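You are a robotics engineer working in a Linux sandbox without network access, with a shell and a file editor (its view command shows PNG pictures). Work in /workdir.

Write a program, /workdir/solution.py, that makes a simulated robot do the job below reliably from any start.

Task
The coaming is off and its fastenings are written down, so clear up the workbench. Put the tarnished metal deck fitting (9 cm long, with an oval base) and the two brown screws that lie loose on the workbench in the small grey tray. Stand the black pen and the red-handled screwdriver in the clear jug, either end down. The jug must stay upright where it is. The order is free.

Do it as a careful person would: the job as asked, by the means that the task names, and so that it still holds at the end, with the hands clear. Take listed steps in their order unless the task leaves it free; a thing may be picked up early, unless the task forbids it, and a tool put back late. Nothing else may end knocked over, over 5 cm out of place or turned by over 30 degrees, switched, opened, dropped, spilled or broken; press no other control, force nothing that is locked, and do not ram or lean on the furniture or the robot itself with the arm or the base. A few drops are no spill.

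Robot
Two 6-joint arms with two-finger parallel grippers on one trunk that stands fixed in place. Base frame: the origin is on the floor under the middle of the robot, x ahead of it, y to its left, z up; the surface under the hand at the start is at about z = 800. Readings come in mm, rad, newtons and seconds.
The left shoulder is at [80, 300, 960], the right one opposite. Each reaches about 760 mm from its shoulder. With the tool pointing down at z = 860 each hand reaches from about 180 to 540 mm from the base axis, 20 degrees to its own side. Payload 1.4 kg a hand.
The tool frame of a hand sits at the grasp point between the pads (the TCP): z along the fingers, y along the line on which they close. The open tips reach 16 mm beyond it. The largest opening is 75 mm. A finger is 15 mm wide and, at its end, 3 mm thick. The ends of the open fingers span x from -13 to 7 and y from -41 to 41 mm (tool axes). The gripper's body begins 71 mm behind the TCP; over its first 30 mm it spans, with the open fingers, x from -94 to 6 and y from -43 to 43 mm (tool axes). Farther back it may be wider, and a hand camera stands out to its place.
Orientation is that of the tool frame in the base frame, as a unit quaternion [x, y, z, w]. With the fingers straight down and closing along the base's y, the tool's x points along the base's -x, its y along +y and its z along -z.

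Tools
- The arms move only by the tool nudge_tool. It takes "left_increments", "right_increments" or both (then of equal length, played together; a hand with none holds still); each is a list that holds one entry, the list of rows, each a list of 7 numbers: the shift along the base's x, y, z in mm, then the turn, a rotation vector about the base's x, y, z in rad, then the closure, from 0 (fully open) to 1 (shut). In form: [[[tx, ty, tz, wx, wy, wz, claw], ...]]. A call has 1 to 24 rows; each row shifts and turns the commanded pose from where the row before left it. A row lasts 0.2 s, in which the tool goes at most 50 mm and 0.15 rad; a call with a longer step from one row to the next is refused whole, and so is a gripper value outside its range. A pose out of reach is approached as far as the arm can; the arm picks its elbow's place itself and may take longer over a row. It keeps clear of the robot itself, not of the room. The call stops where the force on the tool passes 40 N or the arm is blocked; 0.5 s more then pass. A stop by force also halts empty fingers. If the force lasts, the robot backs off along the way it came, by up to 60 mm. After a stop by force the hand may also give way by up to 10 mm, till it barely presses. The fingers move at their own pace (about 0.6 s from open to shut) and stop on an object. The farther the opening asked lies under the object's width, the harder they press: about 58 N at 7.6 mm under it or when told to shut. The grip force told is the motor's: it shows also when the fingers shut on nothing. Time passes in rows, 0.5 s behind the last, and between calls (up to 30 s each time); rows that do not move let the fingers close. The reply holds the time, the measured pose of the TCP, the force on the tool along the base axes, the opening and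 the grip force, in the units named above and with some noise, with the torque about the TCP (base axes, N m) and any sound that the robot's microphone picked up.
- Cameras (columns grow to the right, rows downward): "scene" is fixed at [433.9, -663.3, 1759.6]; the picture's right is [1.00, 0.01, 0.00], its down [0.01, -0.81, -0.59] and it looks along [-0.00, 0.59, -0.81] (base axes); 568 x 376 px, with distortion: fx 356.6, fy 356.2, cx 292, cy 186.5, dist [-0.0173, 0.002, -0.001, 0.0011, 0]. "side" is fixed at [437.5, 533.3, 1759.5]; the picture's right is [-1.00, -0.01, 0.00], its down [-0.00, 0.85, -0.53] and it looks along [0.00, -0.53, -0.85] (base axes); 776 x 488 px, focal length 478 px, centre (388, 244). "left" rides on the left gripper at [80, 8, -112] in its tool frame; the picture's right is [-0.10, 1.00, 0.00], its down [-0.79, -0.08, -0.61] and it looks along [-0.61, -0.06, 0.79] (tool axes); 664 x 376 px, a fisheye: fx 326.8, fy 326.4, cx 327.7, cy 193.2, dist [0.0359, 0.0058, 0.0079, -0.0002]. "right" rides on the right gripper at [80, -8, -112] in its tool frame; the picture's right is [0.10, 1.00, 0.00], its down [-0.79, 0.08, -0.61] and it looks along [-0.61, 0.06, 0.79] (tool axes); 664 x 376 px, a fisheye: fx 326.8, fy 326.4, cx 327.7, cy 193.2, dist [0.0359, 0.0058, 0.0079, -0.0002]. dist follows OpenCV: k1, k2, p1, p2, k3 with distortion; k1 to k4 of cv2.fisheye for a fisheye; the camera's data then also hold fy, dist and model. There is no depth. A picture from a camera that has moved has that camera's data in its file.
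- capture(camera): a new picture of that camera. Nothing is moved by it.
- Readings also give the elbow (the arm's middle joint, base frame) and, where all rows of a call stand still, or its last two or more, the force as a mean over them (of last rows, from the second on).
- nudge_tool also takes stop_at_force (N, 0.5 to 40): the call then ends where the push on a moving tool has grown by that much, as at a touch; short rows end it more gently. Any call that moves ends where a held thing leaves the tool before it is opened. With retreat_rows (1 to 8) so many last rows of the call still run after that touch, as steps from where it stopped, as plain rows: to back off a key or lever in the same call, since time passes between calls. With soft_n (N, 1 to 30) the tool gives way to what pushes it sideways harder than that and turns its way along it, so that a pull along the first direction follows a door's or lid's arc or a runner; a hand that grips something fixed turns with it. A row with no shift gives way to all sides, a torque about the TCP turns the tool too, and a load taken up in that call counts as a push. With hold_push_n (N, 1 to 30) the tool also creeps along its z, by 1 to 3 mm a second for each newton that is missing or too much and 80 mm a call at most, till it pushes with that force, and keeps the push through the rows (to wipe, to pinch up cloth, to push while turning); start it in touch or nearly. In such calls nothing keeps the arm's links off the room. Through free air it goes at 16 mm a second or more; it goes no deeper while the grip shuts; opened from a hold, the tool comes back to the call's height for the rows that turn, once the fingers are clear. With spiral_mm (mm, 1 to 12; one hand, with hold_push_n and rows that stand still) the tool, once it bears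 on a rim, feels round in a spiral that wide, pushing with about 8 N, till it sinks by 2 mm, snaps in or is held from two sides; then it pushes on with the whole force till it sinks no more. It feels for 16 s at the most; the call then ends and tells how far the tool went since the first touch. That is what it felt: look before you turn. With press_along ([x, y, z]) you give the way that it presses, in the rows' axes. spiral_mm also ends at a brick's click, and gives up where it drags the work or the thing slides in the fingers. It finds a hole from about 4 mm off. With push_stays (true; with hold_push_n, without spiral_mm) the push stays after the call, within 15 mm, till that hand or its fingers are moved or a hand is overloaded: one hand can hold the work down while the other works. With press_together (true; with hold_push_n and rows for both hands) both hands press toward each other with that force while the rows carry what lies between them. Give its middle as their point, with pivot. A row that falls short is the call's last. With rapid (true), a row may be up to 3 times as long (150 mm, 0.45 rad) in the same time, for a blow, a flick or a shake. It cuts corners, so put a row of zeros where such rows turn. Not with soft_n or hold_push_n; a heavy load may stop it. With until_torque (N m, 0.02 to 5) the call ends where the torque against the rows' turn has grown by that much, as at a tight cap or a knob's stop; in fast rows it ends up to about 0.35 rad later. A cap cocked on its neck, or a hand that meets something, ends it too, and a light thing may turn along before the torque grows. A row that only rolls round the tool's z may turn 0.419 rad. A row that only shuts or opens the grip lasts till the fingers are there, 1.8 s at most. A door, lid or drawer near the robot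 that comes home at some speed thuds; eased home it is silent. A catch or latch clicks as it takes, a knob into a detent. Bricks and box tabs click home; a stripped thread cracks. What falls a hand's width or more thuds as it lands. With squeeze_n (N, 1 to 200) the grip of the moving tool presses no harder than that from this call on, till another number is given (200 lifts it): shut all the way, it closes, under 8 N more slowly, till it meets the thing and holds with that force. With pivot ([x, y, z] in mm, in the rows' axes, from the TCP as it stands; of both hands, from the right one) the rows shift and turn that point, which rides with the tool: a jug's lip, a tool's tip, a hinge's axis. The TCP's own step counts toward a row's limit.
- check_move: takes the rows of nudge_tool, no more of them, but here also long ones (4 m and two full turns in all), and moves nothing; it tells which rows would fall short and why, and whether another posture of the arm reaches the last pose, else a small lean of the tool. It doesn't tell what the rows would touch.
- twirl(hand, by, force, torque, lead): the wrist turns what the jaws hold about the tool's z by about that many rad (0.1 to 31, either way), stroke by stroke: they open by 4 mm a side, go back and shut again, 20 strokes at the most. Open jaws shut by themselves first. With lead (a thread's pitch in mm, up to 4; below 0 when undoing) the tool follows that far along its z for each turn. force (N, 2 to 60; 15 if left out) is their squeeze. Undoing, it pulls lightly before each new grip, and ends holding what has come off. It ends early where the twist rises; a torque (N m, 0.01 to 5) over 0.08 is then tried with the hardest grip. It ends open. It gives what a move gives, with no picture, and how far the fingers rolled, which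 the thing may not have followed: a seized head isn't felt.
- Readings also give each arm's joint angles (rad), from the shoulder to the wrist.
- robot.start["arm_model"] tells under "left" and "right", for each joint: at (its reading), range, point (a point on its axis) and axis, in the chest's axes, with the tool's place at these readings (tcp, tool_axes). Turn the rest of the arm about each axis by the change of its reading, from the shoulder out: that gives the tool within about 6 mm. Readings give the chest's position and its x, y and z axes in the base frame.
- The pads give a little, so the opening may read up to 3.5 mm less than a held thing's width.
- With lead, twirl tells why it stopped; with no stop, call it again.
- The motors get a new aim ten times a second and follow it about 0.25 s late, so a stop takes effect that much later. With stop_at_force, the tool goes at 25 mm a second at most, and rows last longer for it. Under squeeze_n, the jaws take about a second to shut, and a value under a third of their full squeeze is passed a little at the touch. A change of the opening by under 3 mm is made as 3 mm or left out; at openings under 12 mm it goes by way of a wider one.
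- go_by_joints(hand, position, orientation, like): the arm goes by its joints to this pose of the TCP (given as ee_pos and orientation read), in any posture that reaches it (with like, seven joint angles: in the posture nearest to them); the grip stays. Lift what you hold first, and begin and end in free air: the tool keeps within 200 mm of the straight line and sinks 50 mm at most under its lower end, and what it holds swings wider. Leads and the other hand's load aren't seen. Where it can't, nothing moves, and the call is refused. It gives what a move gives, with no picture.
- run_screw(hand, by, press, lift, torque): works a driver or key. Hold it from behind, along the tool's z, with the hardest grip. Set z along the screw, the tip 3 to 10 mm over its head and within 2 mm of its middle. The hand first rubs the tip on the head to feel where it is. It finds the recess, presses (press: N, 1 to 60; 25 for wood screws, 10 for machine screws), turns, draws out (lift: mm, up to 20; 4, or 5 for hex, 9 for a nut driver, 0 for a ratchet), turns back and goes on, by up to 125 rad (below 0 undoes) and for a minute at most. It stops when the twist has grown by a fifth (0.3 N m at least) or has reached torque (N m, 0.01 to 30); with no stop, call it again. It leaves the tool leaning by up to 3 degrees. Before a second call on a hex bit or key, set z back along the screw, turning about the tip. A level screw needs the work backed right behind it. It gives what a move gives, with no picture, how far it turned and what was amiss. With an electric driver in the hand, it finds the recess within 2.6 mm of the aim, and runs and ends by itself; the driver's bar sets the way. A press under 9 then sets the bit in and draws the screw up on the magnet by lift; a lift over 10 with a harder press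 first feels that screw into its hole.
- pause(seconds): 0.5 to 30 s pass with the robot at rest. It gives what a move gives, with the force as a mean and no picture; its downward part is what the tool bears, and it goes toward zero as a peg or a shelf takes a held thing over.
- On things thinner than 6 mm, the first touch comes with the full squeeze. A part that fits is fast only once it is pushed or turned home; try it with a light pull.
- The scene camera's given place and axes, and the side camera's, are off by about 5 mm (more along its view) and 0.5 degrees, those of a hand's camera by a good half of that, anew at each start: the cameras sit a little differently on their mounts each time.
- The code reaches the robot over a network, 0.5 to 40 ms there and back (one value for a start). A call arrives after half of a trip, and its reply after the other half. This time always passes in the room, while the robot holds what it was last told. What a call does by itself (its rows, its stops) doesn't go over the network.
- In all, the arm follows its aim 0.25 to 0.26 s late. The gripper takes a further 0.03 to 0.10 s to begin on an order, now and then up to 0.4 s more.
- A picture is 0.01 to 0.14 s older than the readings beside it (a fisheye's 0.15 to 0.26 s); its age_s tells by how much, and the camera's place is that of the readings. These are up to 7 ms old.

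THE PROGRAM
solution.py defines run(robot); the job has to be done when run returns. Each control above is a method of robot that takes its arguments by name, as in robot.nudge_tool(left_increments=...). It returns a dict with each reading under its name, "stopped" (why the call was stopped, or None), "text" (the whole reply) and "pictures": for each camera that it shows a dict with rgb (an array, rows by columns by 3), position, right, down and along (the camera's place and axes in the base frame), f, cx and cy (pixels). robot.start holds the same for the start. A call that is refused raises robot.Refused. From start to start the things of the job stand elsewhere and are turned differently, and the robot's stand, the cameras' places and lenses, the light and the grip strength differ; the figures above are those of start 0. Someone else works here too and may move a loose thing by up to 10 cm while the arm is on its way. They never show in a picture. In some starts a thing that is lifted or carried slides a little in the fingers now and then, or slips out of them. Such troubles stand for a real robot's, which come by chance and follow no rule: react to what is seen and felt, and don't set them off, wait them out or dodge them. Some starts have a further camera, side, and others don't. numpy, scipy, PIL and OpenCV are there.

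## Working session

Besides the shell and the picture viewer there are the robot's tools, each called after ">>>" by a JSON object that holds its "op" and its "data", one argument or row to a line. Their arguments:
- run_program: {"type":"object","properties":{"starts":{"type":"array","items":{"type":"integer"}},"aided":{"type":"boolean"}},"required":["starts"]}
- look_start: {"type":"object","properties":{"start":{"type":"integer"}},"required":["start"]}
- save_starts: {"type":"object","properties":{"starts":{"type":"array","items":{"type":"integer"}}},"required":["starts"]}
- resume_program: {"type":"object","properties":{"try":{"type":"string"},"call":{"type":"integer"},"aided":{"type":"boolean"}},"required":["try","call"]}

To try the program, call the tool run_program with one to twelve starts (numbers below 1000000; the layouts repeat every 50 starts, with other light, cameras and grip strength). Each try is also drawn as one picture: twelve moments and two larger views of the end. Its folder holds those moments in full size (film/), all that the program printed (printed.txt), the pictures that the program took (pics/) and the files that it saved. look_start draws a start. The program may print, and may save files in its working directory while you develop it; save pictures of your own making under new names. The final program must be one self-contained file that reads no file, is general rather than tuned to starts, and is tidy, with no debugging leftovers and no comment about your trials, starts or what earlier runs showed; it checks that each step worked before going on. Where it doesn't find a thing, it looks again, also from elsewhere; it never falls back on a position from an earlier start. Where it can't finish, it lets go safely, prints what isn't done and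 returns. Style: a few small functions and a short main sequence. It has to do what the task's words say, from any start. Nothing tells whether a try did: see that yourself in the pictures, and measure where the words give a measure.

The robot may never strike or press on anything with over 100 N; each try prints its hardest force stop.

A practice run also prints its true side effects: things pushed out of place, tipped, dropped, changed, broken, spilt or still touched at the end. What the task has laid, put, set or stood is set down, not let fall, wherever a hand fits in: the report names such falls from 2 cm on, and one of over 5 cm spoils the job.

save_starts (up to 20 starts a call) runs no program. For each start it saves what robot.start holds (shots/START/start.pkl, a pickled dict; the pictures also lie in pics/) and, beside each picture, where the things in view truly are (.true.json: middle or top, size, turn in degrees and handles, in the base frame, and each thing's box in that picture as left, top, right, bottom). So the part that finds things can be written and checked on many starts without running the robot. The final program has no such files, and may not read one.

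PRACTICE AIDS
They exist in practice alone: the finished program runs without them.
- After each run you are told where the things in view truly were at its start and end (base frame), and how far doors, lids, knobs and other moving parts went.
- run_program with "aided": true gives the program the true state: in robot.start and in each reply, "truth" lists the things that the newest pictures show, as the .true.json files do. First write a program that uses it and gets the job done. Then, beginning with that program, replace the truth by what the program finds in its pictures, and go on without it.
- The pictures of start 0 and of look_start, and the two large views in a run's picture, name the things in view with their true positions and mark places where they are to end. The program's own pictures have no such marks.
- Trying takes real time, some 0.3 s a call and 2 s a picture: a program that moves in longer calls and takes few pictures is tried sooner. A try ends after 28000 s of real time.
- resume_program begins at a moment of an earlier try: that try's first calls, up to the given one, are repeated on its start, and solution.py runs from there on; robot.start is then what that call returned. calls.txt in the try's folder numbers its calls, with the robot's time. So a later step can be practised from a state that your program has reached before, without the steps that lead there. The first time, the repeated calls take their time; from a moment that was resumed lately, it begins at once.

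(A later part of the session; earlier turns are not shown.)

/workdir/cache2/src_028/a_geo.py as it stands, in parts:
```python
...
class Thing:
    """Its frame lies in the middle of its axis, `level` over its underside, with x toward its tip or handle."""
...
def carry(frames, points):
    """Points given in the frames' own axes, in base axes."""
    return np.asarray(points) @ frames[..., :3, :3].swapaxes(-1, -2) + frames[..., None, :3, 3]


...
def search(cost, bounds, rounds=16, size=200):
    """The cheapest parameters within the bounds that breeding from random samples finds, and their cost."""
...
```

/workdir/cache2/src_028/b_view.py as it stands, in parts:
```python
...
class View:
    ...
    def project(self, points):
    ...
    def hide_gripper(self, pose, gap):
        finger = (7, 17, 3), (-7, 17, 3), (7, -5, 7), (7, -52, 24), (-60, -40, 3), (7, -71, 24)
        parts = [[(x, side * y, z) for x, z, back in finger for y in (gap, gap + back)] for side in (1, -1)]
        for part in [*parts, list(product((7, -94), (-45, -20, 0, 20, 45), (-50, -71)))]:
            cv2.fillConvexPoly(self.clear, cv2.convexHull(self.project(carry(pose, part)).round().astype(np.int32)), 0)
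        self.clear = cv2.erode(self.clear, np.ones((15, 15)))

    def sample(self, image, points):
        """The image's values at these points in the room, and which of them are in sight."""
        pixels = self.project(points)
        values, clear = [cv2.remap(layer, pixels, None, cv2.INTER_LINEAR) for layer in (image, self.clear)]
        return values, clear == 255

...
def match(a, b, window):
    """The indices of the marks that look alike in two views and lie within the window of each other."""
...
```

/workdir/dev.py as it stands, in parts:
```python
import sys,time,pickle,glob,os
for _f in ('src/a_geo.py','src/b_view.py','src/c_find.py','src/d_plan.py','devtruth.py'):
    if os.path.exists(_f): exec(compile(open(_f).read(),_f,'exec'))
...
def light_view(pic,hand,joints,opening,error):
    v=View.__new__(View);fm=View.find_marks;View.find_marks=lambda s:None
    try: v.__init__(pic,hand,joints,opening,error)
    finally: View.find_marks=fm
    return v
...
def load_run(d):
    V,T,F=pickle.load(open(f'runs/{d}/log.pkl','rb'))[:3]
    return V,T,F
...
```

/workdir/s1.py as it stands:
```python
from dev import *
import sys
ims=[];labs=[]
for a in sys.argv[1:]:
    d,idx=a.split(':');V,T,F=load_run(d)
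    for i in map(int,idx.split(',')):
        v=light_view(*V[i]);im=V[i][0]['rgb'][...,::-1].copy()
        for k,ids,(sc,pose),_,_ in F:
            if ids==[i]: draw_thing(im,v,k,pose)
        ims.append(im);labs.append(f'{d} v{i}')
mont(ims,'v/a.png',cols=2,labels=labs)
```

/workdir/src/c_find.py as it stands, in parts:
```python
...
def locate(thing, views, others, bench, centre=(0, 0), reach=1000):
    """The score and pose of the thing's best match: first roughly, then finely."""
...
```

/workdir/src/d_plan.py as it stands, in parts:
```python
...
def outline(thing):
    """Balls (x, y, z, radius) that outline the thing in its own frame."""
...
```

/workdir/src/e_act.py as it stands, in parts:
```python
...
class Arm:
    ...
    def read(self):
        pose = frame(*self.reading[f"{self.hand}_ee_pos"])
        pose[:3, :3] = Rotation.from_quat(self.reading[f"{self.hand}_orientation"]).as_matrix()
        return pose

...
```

View /workdir/v/a.png

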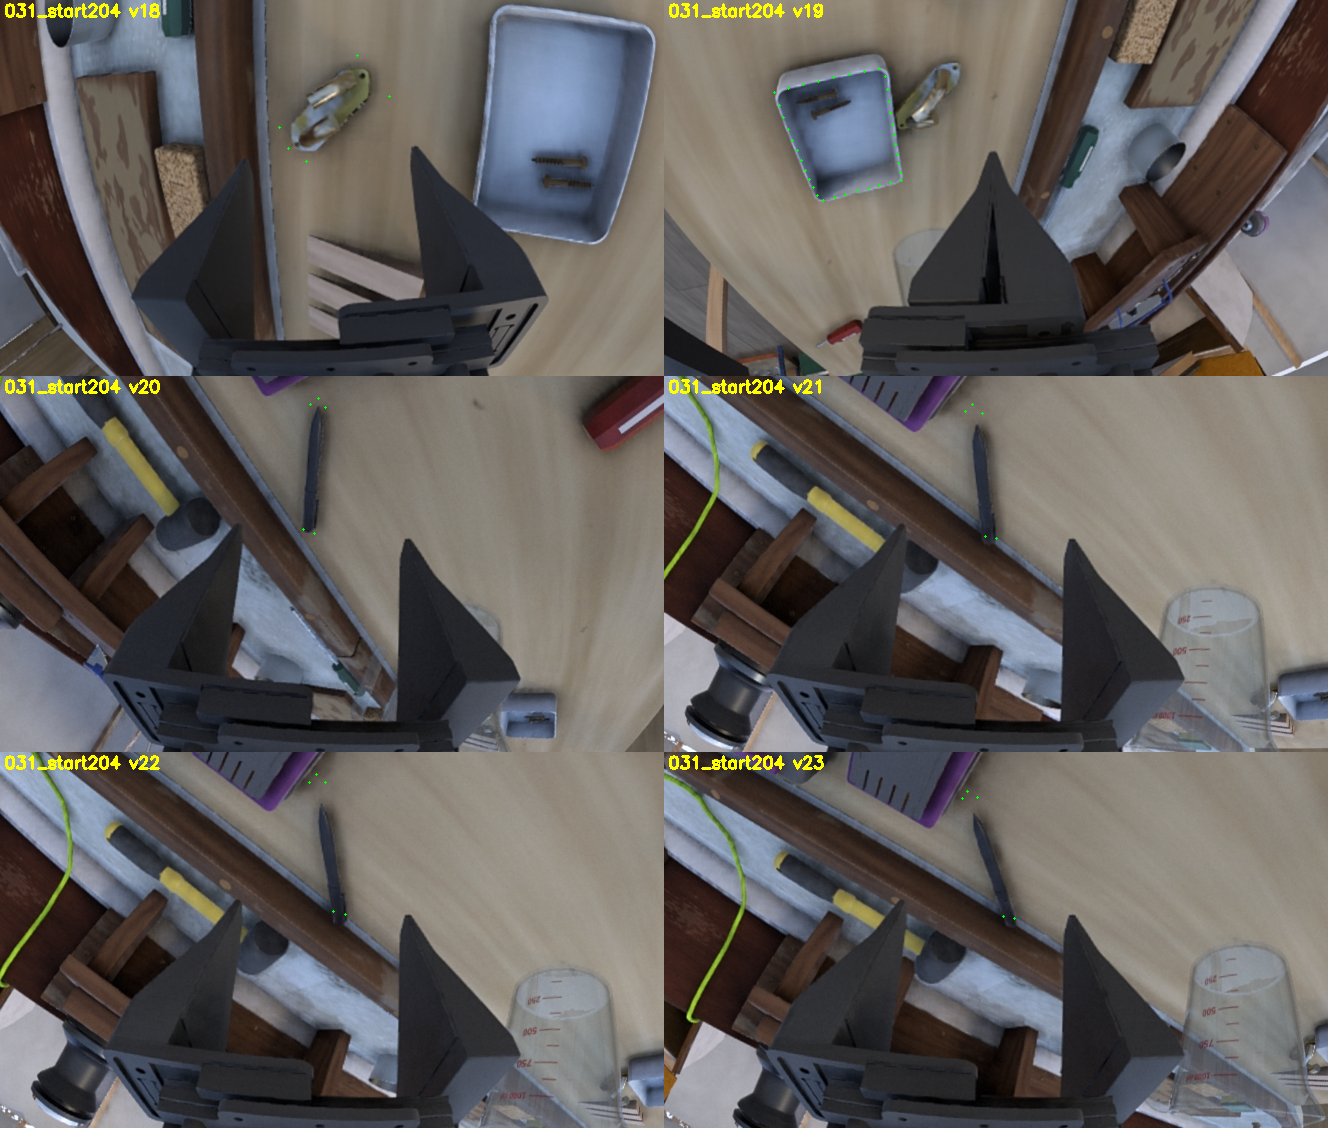

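```bash
cd /workdir; cat > t80.py <<'EOF'
# all picks of aided runs: geometry of the grip and outcome
import re,glob,sys,numpy as np
rows=[]
for f in sorted(glob.glob('runs/0[23]*/events.txt')):
    L=open(f).read().split('\n');find=None
    for i,l in enumerate(L):
        m=re.search(r'find (\w+) v\d+ \S+ \(([-\d]+),([-\d]+)\|([-\d]+)\) off\(([-\d]+),([-\d]+),([-\d]+)\).*reg',l)
        if m: find=m
        m=re.search(r'plan_pick (\w+) (\w+) \(([-\d]+),([-\d]+),([-\d]+)\|h([-\d]+) t([-\d]+) l([-\d]+)\) open (\d+) (\w+)',l)
        if m and find and find.group(1)==m.group(1) and 'find' in L[i-1]:
            nxt='\n'.join(L[i+1:i+12]).split('plan_pick')[0]
            g=re.search(r'grip 0 -> w ([\d.]+)',nxt);r=re.search(r'rose w ([\d.]+)',nxt)
            if not g or not r: continue
            x,y,a,ox,oy,oa=map(float,find.groups()[1:]);a=np.radians(a-oa)
            tx,ty,tz,h,t,le,op=map(float,m.groups()[2:9])
            place=(tx-x+ox)*np.cos(a)+(ty-y+oy)*np.sin(a)
            skew=(h-np.degrees(a)+90)%180-90
            rest='\n'.join(L[i+1:i+30]).split('plan_pick')[0]
            rows.append((m.group(1),f.split('/')[1],place,t,le,skew,float(g.group(1)),float(r.group(1)),'left the tool' in rest,m.group(10),tx))
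for k in ('pen','screwdriver','fitting','screw'):
    R=[r for r in rows if r[0]==k];print(k,len(R),'missed',sum(r[6]<1.2 for r in R),'slipped',sum(r[8] for r in R))
    for r in R:
        if r[7]<1.2 or r[8] or abs(r[4])>=15 or (k=='pen' and r[2]>20): print('  %s place %.0f t%.0f l%.0f skew %.0f w %.1f %.1f %s %s x%.0f'%r[1:])
EOF
python3 t80.py
```

```text
pen 154 missed 4 slipped 8
  022_start25 place 41 t24 l-1 skew -1 w 9.9 9.9 False OnBench x335
  023_start34 place -27 t27 l-6 skew 0 w 12.6 0.0 True OnBench x603
  024_start54 place 43 t29 l-20 skew -26 w 0.0 0.0 False OnBench x671
  024_start54 place 26 t37 l-15 skew -25 w 11.6 8.5 False OnBench x691
  024_start78 place -4 t33 l-18 skew -1 w 9.9 9.9 False OnBench x633
  024_start82 place -59 t-16 l-6 skew 7 w 12.6 12.6 True InJug x453
  024_start82 place 31 t-6 l10 skew 2 w 10.1 10.1 False OnBench x520
  026_start104 place 38 t29 l-20 skew -22 w 9.5 9.5 False OnBench x675
  026_start120 place 25 t14 l-2 skew 3 w 9.9 9.9 False OnBench x506
  030_start220 place 22 t17 l-1 skew 1 w 9.9 9.9 False OnBench x509
  030_start233 place -56 t-21 l-4 skew 1 w 12.9 0.0 True InJug x318
  030_start233 place -56 t-23 l-1 skew -3 w 12.9 12.9 True InJug x319
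  030_start428 place 36 t23 l-19 skew -3 w 10.4 10.4 False OnBench x627
  030_start470 place 27 t12 l-0 skew 4 w 10.1 10.1 False OnBench x504
  030_start470 place 54 t-11 l-6 skew 2 w 9.9 9.9 False InJug x335
  031_start204 place 42 t27 l-20 skew -19 w 0.0 0.0 False OnBench x673
  031_start204 place 43 t30 l-19 skew -14 w 0.0 0.0 False OnBench x678
  031_start204 place 39 t33 l-19 skew -27 w 0.0 0.0 False OnBench x683
  031_start204 place 52 t27 l-20 skew 9 w 9.6 9.6 True OnBench x678
  031_start204 place -29 t38 l-13 skew -7 w 10.2 0.0 True OnBench x688
  031_start204 place 28 t28 l-10 skew -8 w 10.5 10.5 False OnBench x640
  031_start383 place -58 t-19 l4 skew 1 w 12.6 0.0 True InJug x304
  031_start383 place -57 t-19 l3 skew -5 w 12.6 0.0 True InJug x304
  031_start383 place 52 t-20 l-1 skew 5 w 10.0 10.0 False InJug x306
screwdriver 130 missed 5 slipped 3
  021_start16 place -60 t-19 l14 skew -8 w 0.0 0.0 False InJug x428
  021_start68 place -35 t19 l-4 skew 2 w 0.0 0.0 False OnBench x539
  021_start69 place -60 t-23 l-4 skew 1 w 25.5 0.0 True InJug x358
  022_start2 place -57 t-23 l-4 skew 0 w 0.0 0.0 False InJug x386
  023_start30 place 2 t-0 l0 skew 0 w 25.4 25.4 True OnBench x412
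  023_start34 place -58 t-23 l5 skew 2 w 25.5 0.0 True InJug x398
  024_start89 place -2 t-0 l0 skew 1 w 0.0 0.0 False OnBench x386
  030_start470 place -60 t-19 l6 skew -6 w 0.0 0.0 False InJug x373
fitting 86 missed 0 slipped 6
  022_start28 place 20 t31 l1 skew 9 w 30.2 30.2 True InTray x632
  023_start36 place -5 t-9 l11 skew -10 w 27.2 11.6 True InTray x613
  024_start54 place -25 t42 l-18 skew -5 w 28.2 28.2 False InTray x684
  024_start66 place 4 t19 l5 skew -4 w 29.9 29.9 True InTray x559
  024_start70 place 15 t33 l-1 skew 6 w 27.4 27.4 True InTray x624
  024_start70 place -14 t43 l-15 skew 26 w 34.4 34.0 False InTray x675
  026_start104 place -21 t41 l-19 skew -2 w 29.3 29.3 False InTray x687
  030_start270 place 13 t36 l7 skew -3 w 27.2 27.2 True InTray x625
  031_start204 place -20 t40 l-18 skew -3 w 29.8 29.8 True InTray x688
screw 167 missed 3 slipped 0
  023_start31 place 0 t9 l-3 skew 1 w 0.0 0.0 False InTray x343
  028_start132 place 5 t-10 l9 skew -1 w 0.0 0.0 False InTray x312
  028_start138 place -1 t7 l3 skew 0 w 0.0 0.0 False InTray x389
```

```bash
cd /workdir; grep -n -A42 "plan_pick pen" runs/031_start383/events.txt | head -62 | cut -c1-170; echo; grep -A32 "plan_pick pen" runs/030_start233/events.txt | head -50 | cut -c1-170; ls -d runs/*_start{33,83,133,183,233,283}
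```

```text
71: 207.7 plan_pick pen right (564,-225,817|h22 t16 l-3) open 51 OnBench [6814.9, 16.7]
72- 217.5 find pen v20 1.59 (569,-223|-155) off(3,-3,-0) z806 reg 0.1deg 0.3mm
73: 217.5 plan_pick pen right (560,-227,817|h24 t16 l-1) open 51 OnBench [6816.8, 16.5]
74- 230.2   touch high -0.0 miss [0.1 0.1] [-0.1 -0.1 -0.1] Fz 5.0 w 51.0
75- 231.5   grip 24 -> w 24.1 f 1
76- 233.0   resink z 816.5
77- 234.3   grip 0 -> w 9.9 f 52
78- 237.3   rose w 9.9 z 878
79- 237.3 plan_put OnBench (295,-298,817|h84 t16 l-1) 16.2 clear 30
80- 248.7   touch high 0.6 miss [1.2 0.2] [0.2 0.  0.3] Fz 5.0 w 9.9
81- 248.7    MOVED black pen [ 295. -290.  807.] by 280
82- 248.7   landed pen true-est [-3. -2.  1.] z 807.0 tilt 2
83- 251.0   grip 24 -> w 23.8 f 0
84- 252.7   rose w 23.8 z 899
85- 252.7   after []
86: 252.7 plan_pick pen right (303,-232,817|h83 t-19 l2) open 49 InJug [4.3, 30.3]
87- 259.1 find pen v21 1.45 (297,-291|-96) off(2,-1,1) z806 reg 0.5deg 0.7mm
88: 259.1 plan_pick pen right (304,-233,818|h84 t-19 l4) open 51 InJug [4.7, 30.2]
89- 271.3   touch high 1.1 miss [ 0.5 -0.5] [-0.4  0.1 -0.1] Fz 5.6 w 50.4
90- 272.6   grip 24 -> w 24.4 f 0
91- 274.2   resink z 817.2
92- 275.5   grip 0 -> w 12.6 f 52
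93- 277.4 STOPPED stopped in row 5 (right hand): the held thing left the tool; the commanded pose is now the measured one
94- 278.3   rose w 0.0 z 898
95- 278.3 TROUBLE pick the pen isn't in the fingers
96: 278.3 plan_pick pen right (303,-236,817|h88 t-21 l2) open 52 InJug [4.6, 30.2]
97- 283.2 find pen v22 1.48 (297,-294|-96) off(2,-1,-0) z806 reg 0.2deg 0.1mm
98: 283.2 plan_pick pen right (304,-237,817|h79 t-19 l3) open 50 InJug [4.7, 30.2]
99- 294.1   touch high 0.5 miss [ 1.4 -1. ] [-0.1  0.  -0.2] Fz 6.4 w 49.9
100- 295.5   grip 24 -> w 24.0 f 0
101- 297.0   resink z 817.1
102- 298.3   grip 0 -> w 12.6 f 52
103- 299.6 STOPPED stopped in row 5 (right hand): the held thing left the tool; the commanded pose is now the measured one
104- 300.8   rose w 0.0 z 897
105- 300.8 TROUBLE pick the pen isn't in the fingers
106: 300.8 plan_pick pen right (304,-235,817|h88 t-20 l2) open 52 InJug [4.6, 30.2]
107- 305.9    MOVED black pen [ 318. -300.  805.] by 25
108- 305.9 find pen v23 1.51 (318,-300|-104) off(0,0,-1) z805 reg 0.2deg 0.4mm
109- 309.3 find pen v24 1.54 (320,-297|74) off(2,3,177) z805 reg 0.3deg 0.6mm
110: 309.3 plan_pick pen right (306,-351,817|h-98 t-20 l-1) open 42 InJug [5.3, 30.5]
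111- 328.1   touch high -0.1 miss [0.3 1.1] [ 0.5 -0.1 -0.5] Fz 7.0 w 42.4
112- 329.6   grip 24 -> w 24.4 f 0
113- 331.1   resink z 816.8
114- 332.4   grip 0 -> w 10.0 f 52
115- 334.1   rose w 10.0 z 891
116- 334.1 plan_put InJug (546,-25,928|h-9 t58 l1) 2.5 clear 13
117- 340.8    MOVED black pen [ 422. -143.  931.] by 206
118- 340.8   held v25 pen w 10.0 true centre in planned frame [-4. -2.  1.]
119- 340.8 find jug v25 0.67 (522,-18|-11) off(4,-2,0) z872 reg 0.1deg 0.4mm
120- 340.8   sag 0 score [-1.5, -1.5]
121- 340.8 plan_put InJug (545,-24,928|h-11 t59 l1) 2.4 clear 13
122- 346.6    MOVED black pen [ 489.  -16. 1060.] by 193
123- 346.6   hover est-plan -4 true foot over rim 49.0 true-est [-1.  1.  3.]
124- 355.6   touch high -4.8 miss [4.8 0.3] [ 0.2 -1.   0.1] Fz 4.6 w 9.9
125- 355.6    MOVED black pen [548. -20. 870.] by 186
126- 355.6   landed pen true-est [-4.  3.  4.] z 870.0 tilt 99
127- 357.9   grip 24 -> w 23.8 f 0
128- 360.2   rose w 23.8 z 1027
129- 360.2    MOVED black pen [552. -22. 868.] by 5
130- 360.2   after [('ck pen', 102, 868.0)]
131- 360.2 plan_pick screwdriver right (392,-254,819|h84 t-21 l-6) open 64 InJug [9.7, 16.2]
132- 370.5 find screwdriver v26 1.21 (380,-309|-105) off(2,2,1) z813 reg 0.3deg 1.0mm

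 197.1 plan_pick pen right (563,-227,817|h28 t16 l0) open 52 OnBench [6778.4, 16.6]
 206.5 find pen v20 1.54 (569,-223|-155) off(3,-3,-0) z806 reg 0.3deg 0.6mm
 206.5 plan_pick pen right (563,-226,817|h23 t16 l-1) open 48 OnBench [6786.8, 16.6]
 218.4   touch high -1.5 miss [ 1.2 -0.3] [ 0.3 -0.7 -0. ] Fz 5.0 w 48.0
 219.7   grip 24 -> w 24.2 f 0
 221.2   resink z 815.3
 222.6   grip 0 -> w 9.8 f 52
 225.5   rose w 9.8 z 875
 225.5 plan_put OnBench (309,-282,817|h80 t16 l-1) 16.2 clear 39
 237.4   touch high -1.8 miss [0.5 0.9] [0.3 0.1 0.3] Fz 5.8 w 9.8
 237.4    MOVED black pen [ 307. -275.  806.] by 265
 237.4   landed pen true-est [-4. -1.  2.] z 806.0 tilt 1
 239.5   grip 24 -> w 23.8 f 0
 241.2   rose w 23.8 z 897
 241.2   after []
 241.2 plan_pick pen right (320,-217,817|h82 t-21 l-1) open 51 InJug [3.7, 30.3]
 247.3 find pen v21 1.42 (308,-277|-101) off(1,-2,-1) z806 reg 0.5deg 0.6mm
 247.3 plan_pick pen right (318,-220,818|h81 t-21 l-4) open 49 InJug [3.7, 30.2]
 259.2   touch high 0.5 miss [0.7 0. ] [-0.3  0.2 -0.2] Fz 5.8 w 48.8
 260.5   grip 24 -> w 23.8 f 1
 262.0   resink z 816.4
 263.4   grip 0 -> w 12.9 f 52
 265.0 STOPPED stopped in row 6 (right hand): the held thing left the tool; the commanded pose is now the measured one
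 265.0   rose w 0.0 z 883
 265.0 TROUBLE pick the pen isn't in the fingers
 265.0 plan_pick pen right (319,-220,817|h75 t-19 l-1) open 52 InJug [3.9, 30.2]
 270.2    MOVED black pen [ 309. -269.  806.] by 6
 270.2 find pen v22 1.36 (311,-270|-98) off(2,-1,-0) z806 reg 0.3deg 0.8mm
 270.2 plan_pick pen right (319,-214,817|h79 t-23 l-1) open 52 InJug [4.0, 30.2]
 282.1   touch high -0.2 miss [1.5 0.2] [-0.4 -0.1  0.2] Fz 6.4 w 51.5
 283.4   grip 24 -> w 23.8 f 0
 285.0   resink z 816.3
 286.3   grip 0 -> w 12.9 f 52
 288.0   rose w 12.9 z 886
 288.0 plan_put InJug (543,-25,929|h-7 t56 l1) 1.8 clear 14
 291.8 STOPPED stopped in row 6 (right hand): the held thing left the tool; the commanded pose is now the measured one
 296.0    MOVED black pen [ 352. -180.  806.] by 99
 296.0   held v23 pen w 0.0 true centre in planned frame [ 71. 295.  41.]
 296.0 find jug v23 0.64 (521,-19|-11) off(3,-3,0) z872 reg 0.5deg 2.6mm
 296.0 plan_put InJug (525,2,929|h69 t56 l-1) 1.8 clear 14
 302.1 TROUBLE put the pen has slipped out
 302.1 plan_pick screwdriver right (393,-253,819|h83 t-22 l-8) open 65 InJug [6.9, 16.2]
 310.4 find screwdriver v24 1.18 (379,-310|-105) off(1,1,1) z813 reg 0.2deg 0.3mm
 310.4 plan_pick screwdriver right (392,-252,819|h80 t-21 l-8) open 66 InJug [7.6, 16.2]
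 321.9   touch high 1.7 miss [1.8 0.8] [-0.1 -0.2 -0.2] Fz 4.9 w 65.9
 323.3   grip 38 -> w 37.8 f 0
 324.8   resink z 818.3
 326.2   grip 0 -> w 25.7 f 52
 327.9   rose w 25.7 z 885
 327.9 plan_put InJug (543,-24,931|h-9 t58 l1) 4.0 clear 11
runs/023_start33
runs/028_start133
runs/030_start233ls: cannot access 'runs/*_start83': No such file or directory
ls: cannot access 'runs/*_start183': No such file or directory
ls: cannot access 'runs/*_start283': No such file or directory
```

```bash
cd /workdir; cat >> t80.py <<'EOF'
print()
R=sorted([r for r in rows if r[0]=='pen' and r[2]<-20],key=lambda r:r[6])
for r in R: print('%s pl%.0f t%.0f l%.0f w %.1f %.1f %s'%(r[1][1:].replace('_start','_'),r[2],r[3],r[4],r[6],r[7],'SLIP'*r[8]),end=' | ')
EOF
python3 t80.py | tail -1; python3 s1.py 031_start383:20,21,22,24
```

```text
30_377 pl-34 t30 l10 w 9.7 9.7  | 31_134 pl-21 t27 l-4 w 9.8 9.8  | 22_25 pl-58 t-23 l0 w 9.9 9.9  | 28_108 pl-20 t21 l1 w 9.9 9.9  | 30_227 pl-28 t26 l13 w 9.9 9.9  | 24_84 pl-22 t27 l-5 w 10.0 10.0  | 28_134 pl-21 t26 l-5 w 10.0 10.0  | 22_1 pl-54 t-11 l14 w 10.1 10.1  | 31_204 pl-29 t38 l-13 w 10.2 0.0 SLIP | 24_78 pl-60 t-23 l-2 w 10.4 10.4  | 30_377 pl-61 t-23 l-1 w 10.4 10.4  | 21_16 pl-25 t24 l-2 w 10.5 10.5  | 21_16 pl-57 t-24 l-0 w 10.5 11.9  | 24_80 pl-59 t-23 l-2 w 10.5 10.5  | 24_84 pl-57 t-21 l2 w 10.5 10.5  | 28_115 pl-55 t-12 l-7 w 10.5 10.5  | 30_227 pl-55 t-17 l4 w 10.5 10.5  | 28_138 pl-59 t-20 l3 w 10.6 10.6  | 31_134 pl-56 t-17 l2 w 10.7 10.7  | 21_72 pl-62 t-21 l-8 w 10.8 10.8  | 24_54 pl-56 t-13 l-9 w 10.9 10.7  | 23_30 pl-58 t-21 l1 w 11.2 10.8  | 31_204 pl-57 t-16 l1 w 12.1 12.1  | 21_73 pl-57 t-23 l-1 w 12.5 12.5  | 22_27 pl-36 t29 l11 w 12.5 12.5  | 24_70 pl-55 t-15 l-1 w 12.5 12.5  | 24_71 pl-57 t-16 l3 w 12.5 12.5  | 26_100 pl-58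 t-21 l3 w 12.5 12.5  | 26_104 pl-59 t-14 l4 w 12.5 12.5  | 26_109 pl-57 t-16 l-1 w 12.5 12.5  | 26_131 pl-59 t-19 l-6 w 12.5 12.5  | 28_108 pl-57 t-20 l-1 w 12.5 12.5  | 28_139 pl-58 t-17 l-0 w 12.5 12.5  | 30_233 pl-55 t-20 l-9 w 12.5 12.5  | 21_69 pl-57 t-25 l-0 w 12.6 12.6  | 22_2 pl-57 t-23 l-0 w 12.6 12.6  | 22_28 pl-51 t-24 l2 w 12.6 12.6  | 23_34 pl-27 t27 l-6 w 12.6 0.0 SLIP | 23_34 pl-57 t-22 l-1 w 12.6 12.6  | 23_36 pl-56 t-11 l-14 w 12.6 12.6  | 23_39 pl-59 t-21 l-1 w 12.6 12.6  | 24_51 pl-54 t-11 l14 w 12.6 12.6  | 24_82 pl-59 t-16 l-6 w 12.6 12.6 SLIP | 24_82 pl-60 t-19 l2 w 12.6 12.6  | 24_89 pl-57 t-13 l-1 w 12.6 12.6  | 26_105 pl-57 t-18 l-0 w 12.6 12.6  | 26_120 pl-56 t-15 l-4 w 12.6 12.6  | 26_121 pl-59 t-15 l-1 w 12.6 12.6  | 28_117 pl-60 t-25 l0 w 12.6 12.6  | 28_134 pl-59 t-20 l-3 w 12.6 12.6  | 28_135 pl-60 t-22 l1 w 12.6 12.6  | 30_152 pl-58 t-20 l0 w 12.6 12.6  | 30_220 pl-57 t-14 l2 w 12.6 12.6  | 30_383 pl-59 t-23 l-0 w 12.6 12.6  | 30_428 pl-59 t-20 l2 w 12.6 12.6  | 31_200 pl-57 t-16 l-2 w 12.6 12.6  | 31_221 pl-59 t-20 l4 w 12.6 12.6  | 31_258 pl-57 t-18 l2 w 12.6 12.6  | 31_265 pl-56 t-11 l-7 w 12.6 12.6  | 31_383 pl-58 t-19 l4 w 12.6 0.0 SLIP | 31_383 pl-57 t-19 l3 w 12.6 0.0 SLIP | 21_17 pl-60 t-25 l-0 w 12.7 12.7  | 22_24 pl-49 t-22 l1 w 12.7 12.7  | 22_25 pl-53 t-22 l-1 w 12.7 12.7  | 22_29 pl-54 t-20 l7 w 12.7 12.7  | 23_32 pl-55 t-21 l-7 w 12.7 12.7  | 23_33 pl-56 t-24 l0 w 12.7 12.7  | 24_61 pl-55 t-13 l-6 w 12.7 12.7  | 26_110 pl-56 t-18 l-1 w 12.7 12.7  | 26_129 pl-56 t-15 l5 w 12.7 12.7  | 28_130 pl-56 t-17 l-1 w 12.7 12.7  | 28_132 pl-57 t-17 l-7 w 12.7 12.6  | 28_133 pl-57 t-18 l2 w 12.7 12.7  | 30_175 pl-58 t-21 l1 w 12.7 12.7  | 30_270 pl-55 t-15 l-3 w 12.7 12.7  | 30_325 pl-59 t-23 l0 w 12.7 12.7  | 30_526 pl-58 t-20 l2 w 12.7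 12.7  | 31_152 pl-58 t-21 l3 w 12.7 12.7  | 31_211 pl-57 t-13 l-3 w 12.7 12.7  | 21_68 pl-58 t-23 l-1 w 12.8 12.6  | 22_27 pl-55 t-23 l-1 w 12.8 12.8  | 23_31 pl-59 t-21 l-6 w 12.8 12.8  | 23_35 pl-54 t-23 l2 w 12.8 12.8  | 23_37 pl-58 t-23 l-0 w 12.8 12.8  | 24_66 pl-60 t-18 l-0 w 12.8 12.8  | 24_76 pl-56 t-23 l-4 w 12.8 12.8  | 26_111 pl-54 t-12 l-7 w 12.8 12.8  | 28_136 pl-57 t-11 l-14 w 12.8 12.8  | 28_137 pl-59 t-22 l-3 w 12.8 12.8  | 31_229 pl-57 t-16 l8 w 12.8 12.8  | 31_231 pl-55 t-19 l-7 w 12.8 12.8  | 31_237 pl-54 t-23 l0 w 12.8 12.8  | 22_26 pl-56 t-23 l0 w 12.9 12.9  | 23_38 pl-55 t-25 l0 w 12.9 12.6  | 30_233 pl-56 t-21 l-4 w 12.9 0.0 SLIP | 30_233 pl-56 t-23 l-1 w 12.9 12.9 SLIP | 
```

View /workdir/v/a.png

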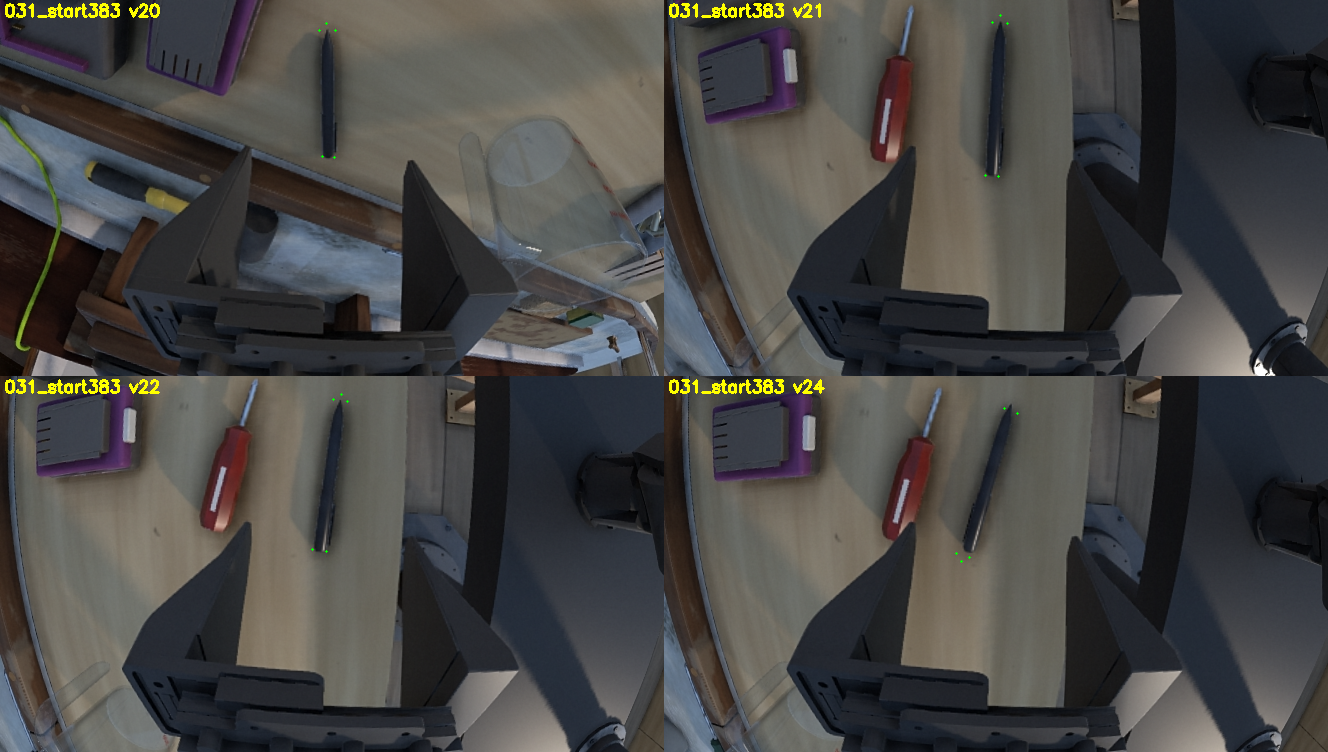

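```bash
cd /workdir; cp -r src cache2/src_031
python3 - <<'EOF'
import re
p='src/b_view.py';s=open(p).read()
old=s[s.index("        for part in [*parts, list(product((7, -94)"):s.index("    def sample(self, image, points):")]
new='''        for part in [*parts, list(product((7, -94), (-45, -20, 0, 20, 45), (-50, -71)))]:
            self.hide(carry(pose, part))
        self.clear = cv2.erode(self.clear, np.ones((15, 15)))

    def hide(self, corners):
        self.clear = cv2.fillConvexPoly(self.clear.copy(), cv2.convexHull(np.int32(self.project(corners).round())), 0)

'''
s=s.replace(old,new);open(p,'w').write(s)
EOF
cat > t81.py <<'EOF'
# re-score logged finds with containers masked
from dev import *
from copy import copy
import sys
SZ={'tray':(130,90,0),'jug':(120,120,0),'screw':(37,10,4),'fitting':(86,35,3),'pen':(132,12,5.5),'screwdriver':(133,26,13)}
NAMES={'tray':'screw tray','jug':'measuring jug','screw':'old bronze screw','fitting':'fairlead','pen':'black pen','screwdriver':'red screwdriver'}
def th(k,pose=None):
    t=Thing(k,*SZ[k]);t.pose=pose;return t
def masked(views,others,kinds):
    out=[copy(v) for v in views]
    for o in others:
        if o.kind in kinds:
            rim=outline(o)[:,:3]*[1.05,1.07,1.08] if o.kind=='tray' else outline(o)[:150,:3]*[1.05,1.05,1.02]
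            for v in out: v.hide(carry(o.pose,np.r_[rim,rim*[1,1,0]]))
    return out
def go(run,kinds_of,which=lambda f:True,modes=((),('tray',),('tray','jug'))):
    V,T,F=load_run(run);cache={}
    for f in F:
        k,ids,(sc,pose),others,a=f
        if k not in kinds_of or not which(f): continue
        for i in ids:
            if i not in cache: cache[i]=light_view(*V[i])
        views=[cache[i] for i in ids];O=[th(*o) for o in others]
        tr=[t for t in T[ids[-1]][1] or [] if t['name']==NAMES[k]]
        line='%s %s v%d n%d'%(run,k,ids[0],len(ids))
        for m in modes:
            s,p=(sc,pose) if m==() else locate(th(k),masked(views,O,m),O,*a)
            d=min([np.linalg.norm(p[:2,3]-t['centre'][:2]) for t in tr]+[999])
            line+=' | %.2f d%.0f (%.0f,%.0f)'%(s,d,*p[:2,3])
        print(line,flush=True)
if __name__=='__main__':
    for run in sys.argv[2:]: go(run,sys.argv[1].split(','))
EOF
export OMP_NUM_THREADS=1 OPENBLAS_NUM_THREADS=1; time python3 t81.py fitting 031_start204
```

```text
031_start204 fitting v2 n12 | 1.24 d6 (700,206) | 1.24 d6 (700,206) | 1.24 d6 (700,206)
031_start204 fitting v18 n1 | 1.43 d3 (702,208) | 1.38 d3 (702,208) | 1.38 d3 (702,208)
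031_start204 fitting v26 n12 | 0.36 d17 (643,221) | 0.94 d4 (631,208) | 0.94 d4 (631,208)
031_start204 fitting v42 n12 | 0.31 d4 (631,209) | 0.92 d5 (630,207) | 0.92 d5 (630,207)
031_start204 fitting v54 n12 | 0.31 d5 (634,213) | 0.90 d5 (630,207) | 0.90 d5 (630,207)
031_start204 fitting v66 n12 | 0.36 d5 (632,208) | 0.95 d5 (631,207) | 0.95 d5 (631,207)
real	0m28.366s
user	0m24.987s
sys	0m4.566s
```

```bash
cd /workdir; export OMP_NUM_THREADS=1 OPENBLAS_NUM_THREADS=1; R=$(cd runs; ls -d 024_* 026_* 028_* 030_* 031_*); nohup python3 t81.py fitting,screw,pen,screwdriver,jug $R > cache2/t81.txt 2>&1 &
sleep 570; wc -l cache2/t81.txt; tail -5 cache2/t81.txt
```

```text
206 cache2/t81.txt
024_start80 screw v26 n12 | 0.14 d313 (479,561) | 0.20 d74 (481,280) | 0.20 d74 (481,280)
024_start80 screw v26 n12 | 0.14 d313 (479,561) | 0.20 d74 (481,280) | 0.20 d74 (481,280)
024_start82 screwdriver v2 n12 | 0.98 d3 (337,-192) | 0.98 d3 (337,-192) | 0.98 d3 (337,-192)
024_start82 jug v2 n12 | 0.59 d16 (603,-160) | 0.59 d16 (603,-160) | 0.59 d16 (603,-160)
024_start82 pen v2 n12 | 1.54 d0 (467,-115) | 1.54 d0 (467,-115) | 1.55 d0 (467,-115)
```

```bash
cd /workdir; export OMP_NUM_THREADS=1 OPENBLAS_NUM_THREADS=1; cat > t82.py <<'EOF'
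# where does a held thing hang relative to the bench's near edge in the look poses
from dev import *
out=[]
for d in sorted(glob.glob('runs/0[23]*/log.pkl')):
    run=d.split('/')[1]
    if run<'026': continue
    V,T,F=load_run(run);near=F[0][4][0][0][0]
    for i,(t,tr,held) in enumerate(T):
        if held:
            P=held[2]@np.linalg.inv(held[1]);out.append((P[0,3]-near,P[2,3]-800,held[0],run,near))
out.sort();print(len(out))
for o in out[:25]: print('%.0f h%.0f'%o[:2],*o[2:])
print(np.percentile([o[1] for o in out],[5,50,95]))
EOF
python3 t82.py
```

```text
237
29 h127 screwdriver 026_start131 230.0
29 h126 screwdriver 031_start231 230.0
30 h144 fitting 031_start200 280.0
63 h167 fitting 028_start108 276.0
66 h136 screwdriver 030_start428 280.0
84 h183 screw 026_start100 278.0
92 h173 screw 028_start136 228.0
102 h159 fitting 028_start130 328.0
108 h130 pen 031_start258 278.0
109 h130 screwdriver 028_start108 276.0
110 h139 fitting 030_start383 234.0
112 h183 screw 031_start200 280.0
112 h173 screw 028_start130 328.0
113 h184 screw 031_start237 184.0
115 h176 screw 026_start111 278.0
119 h169 screw 028_start135 276.0
119 h175 screw 031_start237 184.0
119 h170 screw 031_start211 278.0
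119 h150 fitting 026_start104 324.0
121 h122 pen 031_start237 184.0
123 h107 screwdriver 028_start130 328.0
125 h129 screwdriver 031_start383 234.0
125 h116 pen 028_start134 280.0
125 h118 pen 030_start233 234.0
125 h133 pen 026_start131 230.0
[105.49 162.87 186.36]
```

```bash
cd /workdir; sleep 575; wc -l cache2/t81.txt
```

```text
459 cache2/t81.txt
```

```bash
cd /workdir; sleep 575; wc -l cache2/t81.txt
```

```text
699 cache2/t81.txt
```

```bash
cd /workdir; sleep 575; wc -l cache2/t81.txt; tail -1 cache2/t81.txt
```

```text
923 cache2/t81.txt
030_start428 jug v2 n12 | 0.80 d17 (456,-110) | 0.80 d17 (456,-110) | 0.80 d17 (456,-110)
```

```bash
cd /workdir; sleep 575; wc -l cache2/t81.txt; tail -1 cache2/t81.txt
```

```text
1171 cache2/t81.txt
031_start237 pen v2 n12 | 1.27 d5 (538,-243) | 1.26 d5 (538,-243) | 1.59 d5 (538,-244)
```

```bash
cd /workdir; sleep 120; pgrep -f t81.py; cat > t83.py <<'EOF'
import re,sys,numpy as np
R=[]
for l in open(sys.argv[1]):
    p=l.split(' | ')
    if len(p)<2: continue
    run,k,v,n=p[0].split();R.append((run,k,v,int(n[1:]),[tuple(map(float,re.match(r'([-\d.]+) d(\d+)',q).groups())) for q in p[1:]]))
for k in ('jug','screwdriver','pen','fitting','screw'):
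  for single in (0,1):
    S=[r for r in R if r[1]==k and (r[3]==1)==single]
    print(k,'close' if single else 'survey',len(S))
    for m in range(len(S[0][4])):
        lim=25 if k=='jug' else 15
        tr=sorted((r[4][m][0],r[0][1:]+r[2]) for r in S if r[4][m][1]<=lim);fa=sorted(((r[4][m][0],r[0][1:]+r[2]) for r in S if r[4][m][1]>lim),reverse=True)
        print('  ',m,'true',len(tr),' '.join('%.2f(%s)'%t for t in tr[:3]).replace('_start','_'),'| false',' '.join('%.2f(%s)'%t for t in fa[:4]).replace('_start','_'))
EOF
python3 t83.py cache2/t81.txt
```

```text
15578
jug survey 123
   0 true 122 0.44(24_71v28) 0.46(26_129v26) 0.46(30_152v25) | false 0.43(31_229v26)
   1 true 119 0.46(30_152v25) 0.47(24_82v39) 0.47(26_129v26) | false 0.51(26_121v25) 0.50(31_221v26) 0.48(24_71v28) 0.43(31_229v26)
   2 true 119 0.46(30_152v25) 0.47(24_82v39) 0.47(26_129v26) | false 0.51(26_121v25) 0.50(31_221v26) 0.48(24_71v28) 0.43(31_229v26)
jug close 119
   0 true 119 0.48(28_132v25) 0.51(31_152v22) 0.53(30_383v24) | false 
   1 true 119 0.48(28_132v25) 0.50(31_152v22) 0.53(30_383v24) | false 
   2 true 119 0.48(28_132v25) 0.50(31_152v22) 0.53(30_383v24) | false 
screwdriver survey 123
   0 true 58 0.75(26_100v2) 0.75(28_137v2) 0.75(31_237v2) | false 0.28(24_66v25) 0.24(30_152v25) 0.24(28_137v26) 0.24(24_70v26)
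   1 true 58 0.75(26_100v2) 0.75(28_137v2) 0.75(31_237v2) | false 0.28(24_66v25) 0.24(30_152v25) 0.24(28_137v26) 0.24(24_70v26)
   2 true 58 0.75(26_100v2) 0.75(28_137v2) 0.75(31_237v2) | false 0.28(24_66v25) 0.25(30_152v25) 0.25(28_137v26) 0.24(24_70v26)
screwdriver close 89
   0 true 89 0.88(30_470v25) 0.92(24_78v23) 0.93(30_428v24) | false 
   1 true 89 0.88(30_470v25) 0.92(24_78v23) 0.93(30_428v24) | false 
   2 true 89 0.88(30_470v25) 0.92(24_78v23) 0.93(30_428v24) | false 
pen survey 123
   0 true 61 0.78(24_54v2) 0.79(31_152v2) 0.80(30_152v2) | false 0.53(28_132v26) 0.49(24_54v29) 0.47(28_117v24) 0.47(24_84v25)
   1 true 61 0.77(24_54v2) 0.79(31_152v2) 0.80(30_152v2) | false 0.88(24_54v29) 0.67(26_104v26) 0.65(26_129v26) 0.59(24_61v26)
   2 true 61 0.79(31_152v2) 0.80(30_152v2) 0.86(24_54v2) | false 0.88(24_54v29) 0.67(26_104v26) 0.65(26_129v26) 0.59(24_61v26)
pen close 109
   0 true 108 1.17(24_54v21) 1.20(24_54v22) 1.21(26_104v20) | false 1.22(31_204v22)
   1 true 108 1.17(24_54v21) 1.20(24_54v22) 1.20(26_104v20) | false 1.22(31_204v22)
   2 true 108 1.17(24_54v21) 1.20(24_54v22) 1.20(26_104v20) | false 1.22(31_204v22)
fitting survey 123
   0 true 64 0.31(31_204v42) 0.31(31_204v54) 0.36(31_204v66) | false 0.59(31_200v25) 0.59(30_233v26) 0.53(26_129v26) 0.49(24_61v26)
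   1 true 65 0.68(24_70v26) 0.80(24_51v2) 0.84(31_258v2) | false 0.68(24_71v28) 0.62(30_233v26) 0.61(31_200v25) 0.61(30_220v26)
   2 true 65 0.68(24_70v26) 0.90(31_204v54) 0.92(31_204v42) | false 0.68(24_71v28) 0.62(30_233v26) 0.61(31_200v25) 0.61(30_220v26)
fitting close 63
   0 true 61 0.79(24_70v38) 0.93(26_104v18) 0.94(24_70v39) | false 1.62(30_270v38) 1.59(30_270v39)
   1 true 61 0.85(26_104v18) 0.88(24_70v38) 0.98(24_70v39) | false 1.62(30_270v38) 1.59(30_270v39)
   2 true 61 0.85(26_104v18) 0.88(24_70v38) 0.98(24_70v39) | false 1.62(30_270v38) 1.59(30_270v39)
screw survey 246
   0 true 116 0.43(24_80v2) 0.45(24_54v2) 0.45(26_100v2) | false 0.29(31_200v25) 0.29(31_200v25) 0.29(28_137v26) 0.29(28_137v26)
   1 true 116 0.44(24_80v2) 0.45(31_231v2) 0.46(24_54v2) | false 0.53(30_227v25) 0.53(30_227v25) 0.40(30_233v26) 0.40(30_233v26)
   2 true 116 0.44(24_80v2) 0.46(24_54v2) 0.47(26_100v2) | false 0.45(30_227v25) 0.45(30_227v25) 0.40(30_233v26) 0.40(30_233v26)
screw close 123
   0 true 122 0.29(24_78v16) 0.41(30_526v14) 0.46(24_51v14) | false 0.21(31_265v16)
   1 true 121 0.36(30_526v14) 0.46(24_51v14) 0.50(31_221v14) | false 0.37(24_78v16) 0.22(31_265v16)
   2 true 121 0.36(30_526v14) 0.46(24_51v14) 0.50(31_221v14) | false 0.37(24_78v16) 0.22(31_265v16)
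```

```bash
cd /workdir; grep -E "(031_start229|026_start121|031_start221|024_start71) jug" cache2/t81.txt; grep -E "024_start78 screw v1|031_start265 screw v1|030_start526 screw v1|030_start270 fitting|024_start70 fitting|028_start132 pen" cache2/t81.txt; grep -h "MOVED measuring" runs/0[23]*/events.txt | awk '$NF>30' | head
```

```text
024_start71 jug v2 n12 | 0.57 d16 (629,-70) | 0.57 d16 (629,-70) | 0.57 d16 (629,-70)
024_start71 jug v24 n1 | 0.85 d14 (632,-68) | 0.85 d14 (632,-68) | 0.85 d14 (632,-68)
024_start71 jug v26 n1 | 0.70 d18 (614,-68) | 0.70 d18 (614,-68) | 0.70 d18 (614,-68)
024_start71 jug v27 n1 | 0.74 d18 (614,-68) | 0.74 d18 (614,-68) | 0.74 d18 (614,-68)
024_start71 jug v28 n12 | 0.44 d16 (615,-68) | 0.48 d469 (606,417) | 0.48 d469 (606,417)
026_start121 jug v2 n12 | 0.59 d17 (631,-71) | 0.59 d17 (631,-71) | 0.59 d17 (631,-71)
026_start121 jug v22 n1 | 0.82 d15 (633,-69) | 0.81 d15 (633,-69) | 0.81 d15 (633,-69)
026_start121 jug v24 n1 | 0.72 d15 (633,-69) | 0.72 d15 (633,-69) | 0.72 d15 (633,-69)
026_start121 jug v25 n12 | 0.47 d14 (633,-68) | 0.51 d469 (617,415) | 0.51 d469 (617,415)
031_start221 jug v2 n12 | 0.62 d17 (632,-71) | 0.62 d17 (632,-71) | 0.62 d17 (632,-71)
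031_start221 jug v23 n1 | 0.77 d15 (633,-69) | 0.75 d15 (633,-69) | 0.75 d15 (633,-69)
031_start221 jug v25 n1 | 0.67 d16 (632,-70) | 0.67 d16 (632,-70) | 0.67 d16 (632,-70)
031_start221 jug v26 n12 | 0.49 d18 (631,-71) | 0.50 d467 (618,414) | 0.50 d467 (618,414)
031_start229 jug v2 n12 | 0.58 d15 (651,-176) | 0.57 d15 (651,-176) | 0.57 d15 (651,-176)
031_start229 jug v22 n1 | 0.74 d15 (650,-177) | 0.74 d15 (650,-177) | 0.74 d15 (650,-177)
031_start229 jug v25 n1 | 0.63 d18 (652,-178) | 0.63 d18 (652,-178) | 0.63 d18 (652,-178)
031_start229 jug v26 n12 | 0.43 d526 (670,364) | 0.43 d526 (670,364) | 0.43 d526 (670,364)
024_start70 fitting v2 n12 | 1.19 d4 (625,178) | 1.18 d4 (625,178) | 1.18 d4 (625,178)
024_start70 fitting v18 n1 | 1.51 d5 (631,184) | 1.51 d5 (631,184) | 1.51 d5 (631,184)
024_start70 fitting v26 n12 | 0.68 d4 (678,408) | 0.68 d4 (678,408) | 0.68 d4 (678,408)
024_start70 fitting v38 n1 | 0.79 d11 (672,404) | 0.88 d11 (672,404) | 0.88 d11 (672,404)
024_start70 fitting v39 n1 | 0.94 d3 (682,411) | 0.98 d3 (682,411) | 0.98 d3 (682,411)
024_start70 fitting v41 n12 | 0.31 d144 (612,407) | 0.54 d55 (537,348) | 0.54 d55 (537,348)
024_start78 screw v14 n1 | 0.78 d2 (329,293) | 0.78 d2 (329,293) | 0.78 d2 (329,293)
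024_start78 screw v16 n1 | 0.29 d2 (432,78) | 0.37 d69 (405,143) | 0.37 d69 (405,143)
028_start132 pen v2 n12 | 1.34 d1 (466,-115) | 1.34 d1 (466,-115) | 1.44 d1 (466,-115)
028_start132 pen v22 n1 | 1.55 d1 (467,-116) | 1.55 d1 (467,-116) | 1.55 d1 (467,-116)
028_start132 pen v26 n12 | 0.53 d581 (631,409) | 0.57 d429 (628,257) | 0.57 d429 (628,257)
030_start270 fitting v2 n12 | 1.15 d2 (626,179) | 1.15 d2 (626,179) | 1.15 d2 (626,179)
030_start270 fitting v18 n1 | 1.42 d6 (631,185) | 1.42 d6 (631,185) | 1.42 d6 (631,185)
030_start270 fitting v26 n12 | 0.98 d11 (548,245) | 1.03 d11 (548,245) | 1.03 d11 (548,245)
030_start270 fitting v38 n1 | 1.62 d20 (565,240) | 1.62 d20 (565,240) | 1.62 d20 (565,240)
030_start270 fitting v39 n1 | 1.59 d21 (566,240) | 1.59 d21 (566,240) | 1.59 d21 (566,240)
030_start270 fitting v42 n12 | 0.42 d130 (607,367) | 0.57 d63 (539,348) | 0.57 d63 (539,348)
030_start526 screw v14 n1 | 0.41 d4 (446,60) | 0.36 d4 (446,61) | 0.36 d4 (446,61)
030_start526 screw v16 n1 | 0.71 d3 (313,145) | 0.71 d3 (313,145) | 0.71 d3 (313,145)
031_start265 screw v14 n1 | 0.73 d4 (364,-12) | 0.73 d4 (364,-12) | 0.73 d4 (364,-12)
031_start265 screw v16 n1 | 0.21 d44 (383,195) | 0.22 d46 (381,195) | 0.22 d46 (381,195)
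031_start265 screw v17 n1 | 0.69 d2 (366,131) | 0.69 d2 (366,131) | 0.69 d2 (366,131)
031_start265 screw v18 n1 | 0.56 d2 (366,130) | 0.54 d2 (366,130) | 0.54 d2 (366,130)
 299.2    MOVED measuring jug [627. -98. 873.] by 32
```

```bash
cd /workdir; export OMP_NUM_THREADS=1 OPENBLAS_NUM_THREADS=1; pkill -f t81.py; cat > t84.py <<'EOF'
# margin of the true match over the best one elsewhere, first surveys
from t81 import *
for run in sys.argv[2:]:
    V,T,F=load_run(run);views=None;line=run
    for k,ids,(sc,pose),others,a in F:
        if ids[0]!=2 or k not in sys.argv[1].split(','): continue
        views=views or [light_view(*V[i]) for i in ids]
        O=[th(*o) for o in others]
        s,p=locate(th(k),views,O+[th(k,pose)],*a)
        line+=' | %s %.2f %.2f (%.0f,%.0f)'%(k,sc,s,*p[:2,3])
    print(line,flush=True)
EOF
R=$(cd runs; ls -d 02[1-4]_* 026_* 028_* 030_* 031_*); timeout 575 python3 t84.py jug,tray $R > cache2/t84.txt 2>&1; wc -l cache2/t84.txt; awk '{print $9-$10, $0}' cache2/t84.txt | sort -n | head -14;  awk '{print $4-$5, $0}' cache2/t84.txt | sort -n | head -5
```

```text
82 cache2/t84.txt
0.12 026_start129 | tray 0.69 0.25 (522,385) | jug 0.58 0.46 (669,363)
0.17 026_start100 | tray 0.66 0.24 (430,384) | jug 0.63 0.46 (609,412)
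0.17 031_start229 | tray 0.66 0.24 (524,386) | jug 0.58 0.41 (673,363)
0.19 031_start200 | tray 0.69 0.23 (427,384) | jug 0.63 0.44 (615,413)
0.22 024_start71 | tray 0.71 0.21 (611,332) | jug 0.57 0.35 (614,468)
0.24 022_start24 | tray 0.67 0.19 (472,346) | jug 0.66 0.42 (671,365)
0.24 024_start66 | tray 0.76 0.22 (652,599) | jug 0.66 0.42 (620,313)
0.27 022_start29 | tray 0.63 0.21 (526,384) | jug 0.67 0.40 (675,361)
0.28 023_start30 | tray 0.70 0.34 (698,599) | jug 0.69 0.41 (671,260)
0.28 024_start80 | tray 0.66 0.27 (675,598) | jug 0.67 0.39 (668,261)
0.28 024_start82 | tray 0.71 0.21 (620,262) | jug 0.59 0.31 (620,416)
0.29 026_start111 | tray 0.70 0.17 (451,349) | jug 0.70 0.41 (622,410)
0.3 024_start84 | tray 0.73 0.22 (607,-594) | jug 0.68 0.38 (619,313)
0.31 021_start73 | tray 0.82 0.31 (628,256) | jug 0.64 0.33 (619,365)
0.36 023_start30 | tray 0.70 0.34 (698,599) | jug 0.69 0.41 (671,260)
0.39 024_start80 | tray 0.66 0.27 (675,598) | jug 0.67 0.39 (668,261)
0.39 026_start120 | tray 0.64 0.25 (643,-496) | jug 0.74 0.38 (617,413)
0.39 028_start130 | tray 0.71 0.32 (680,599) | jug 0.73 0.39 (672,260)
0.4 031_start204 | tray 0.61 0.21 (614,-400) | jug 0.74 0.40 (668,361)
```

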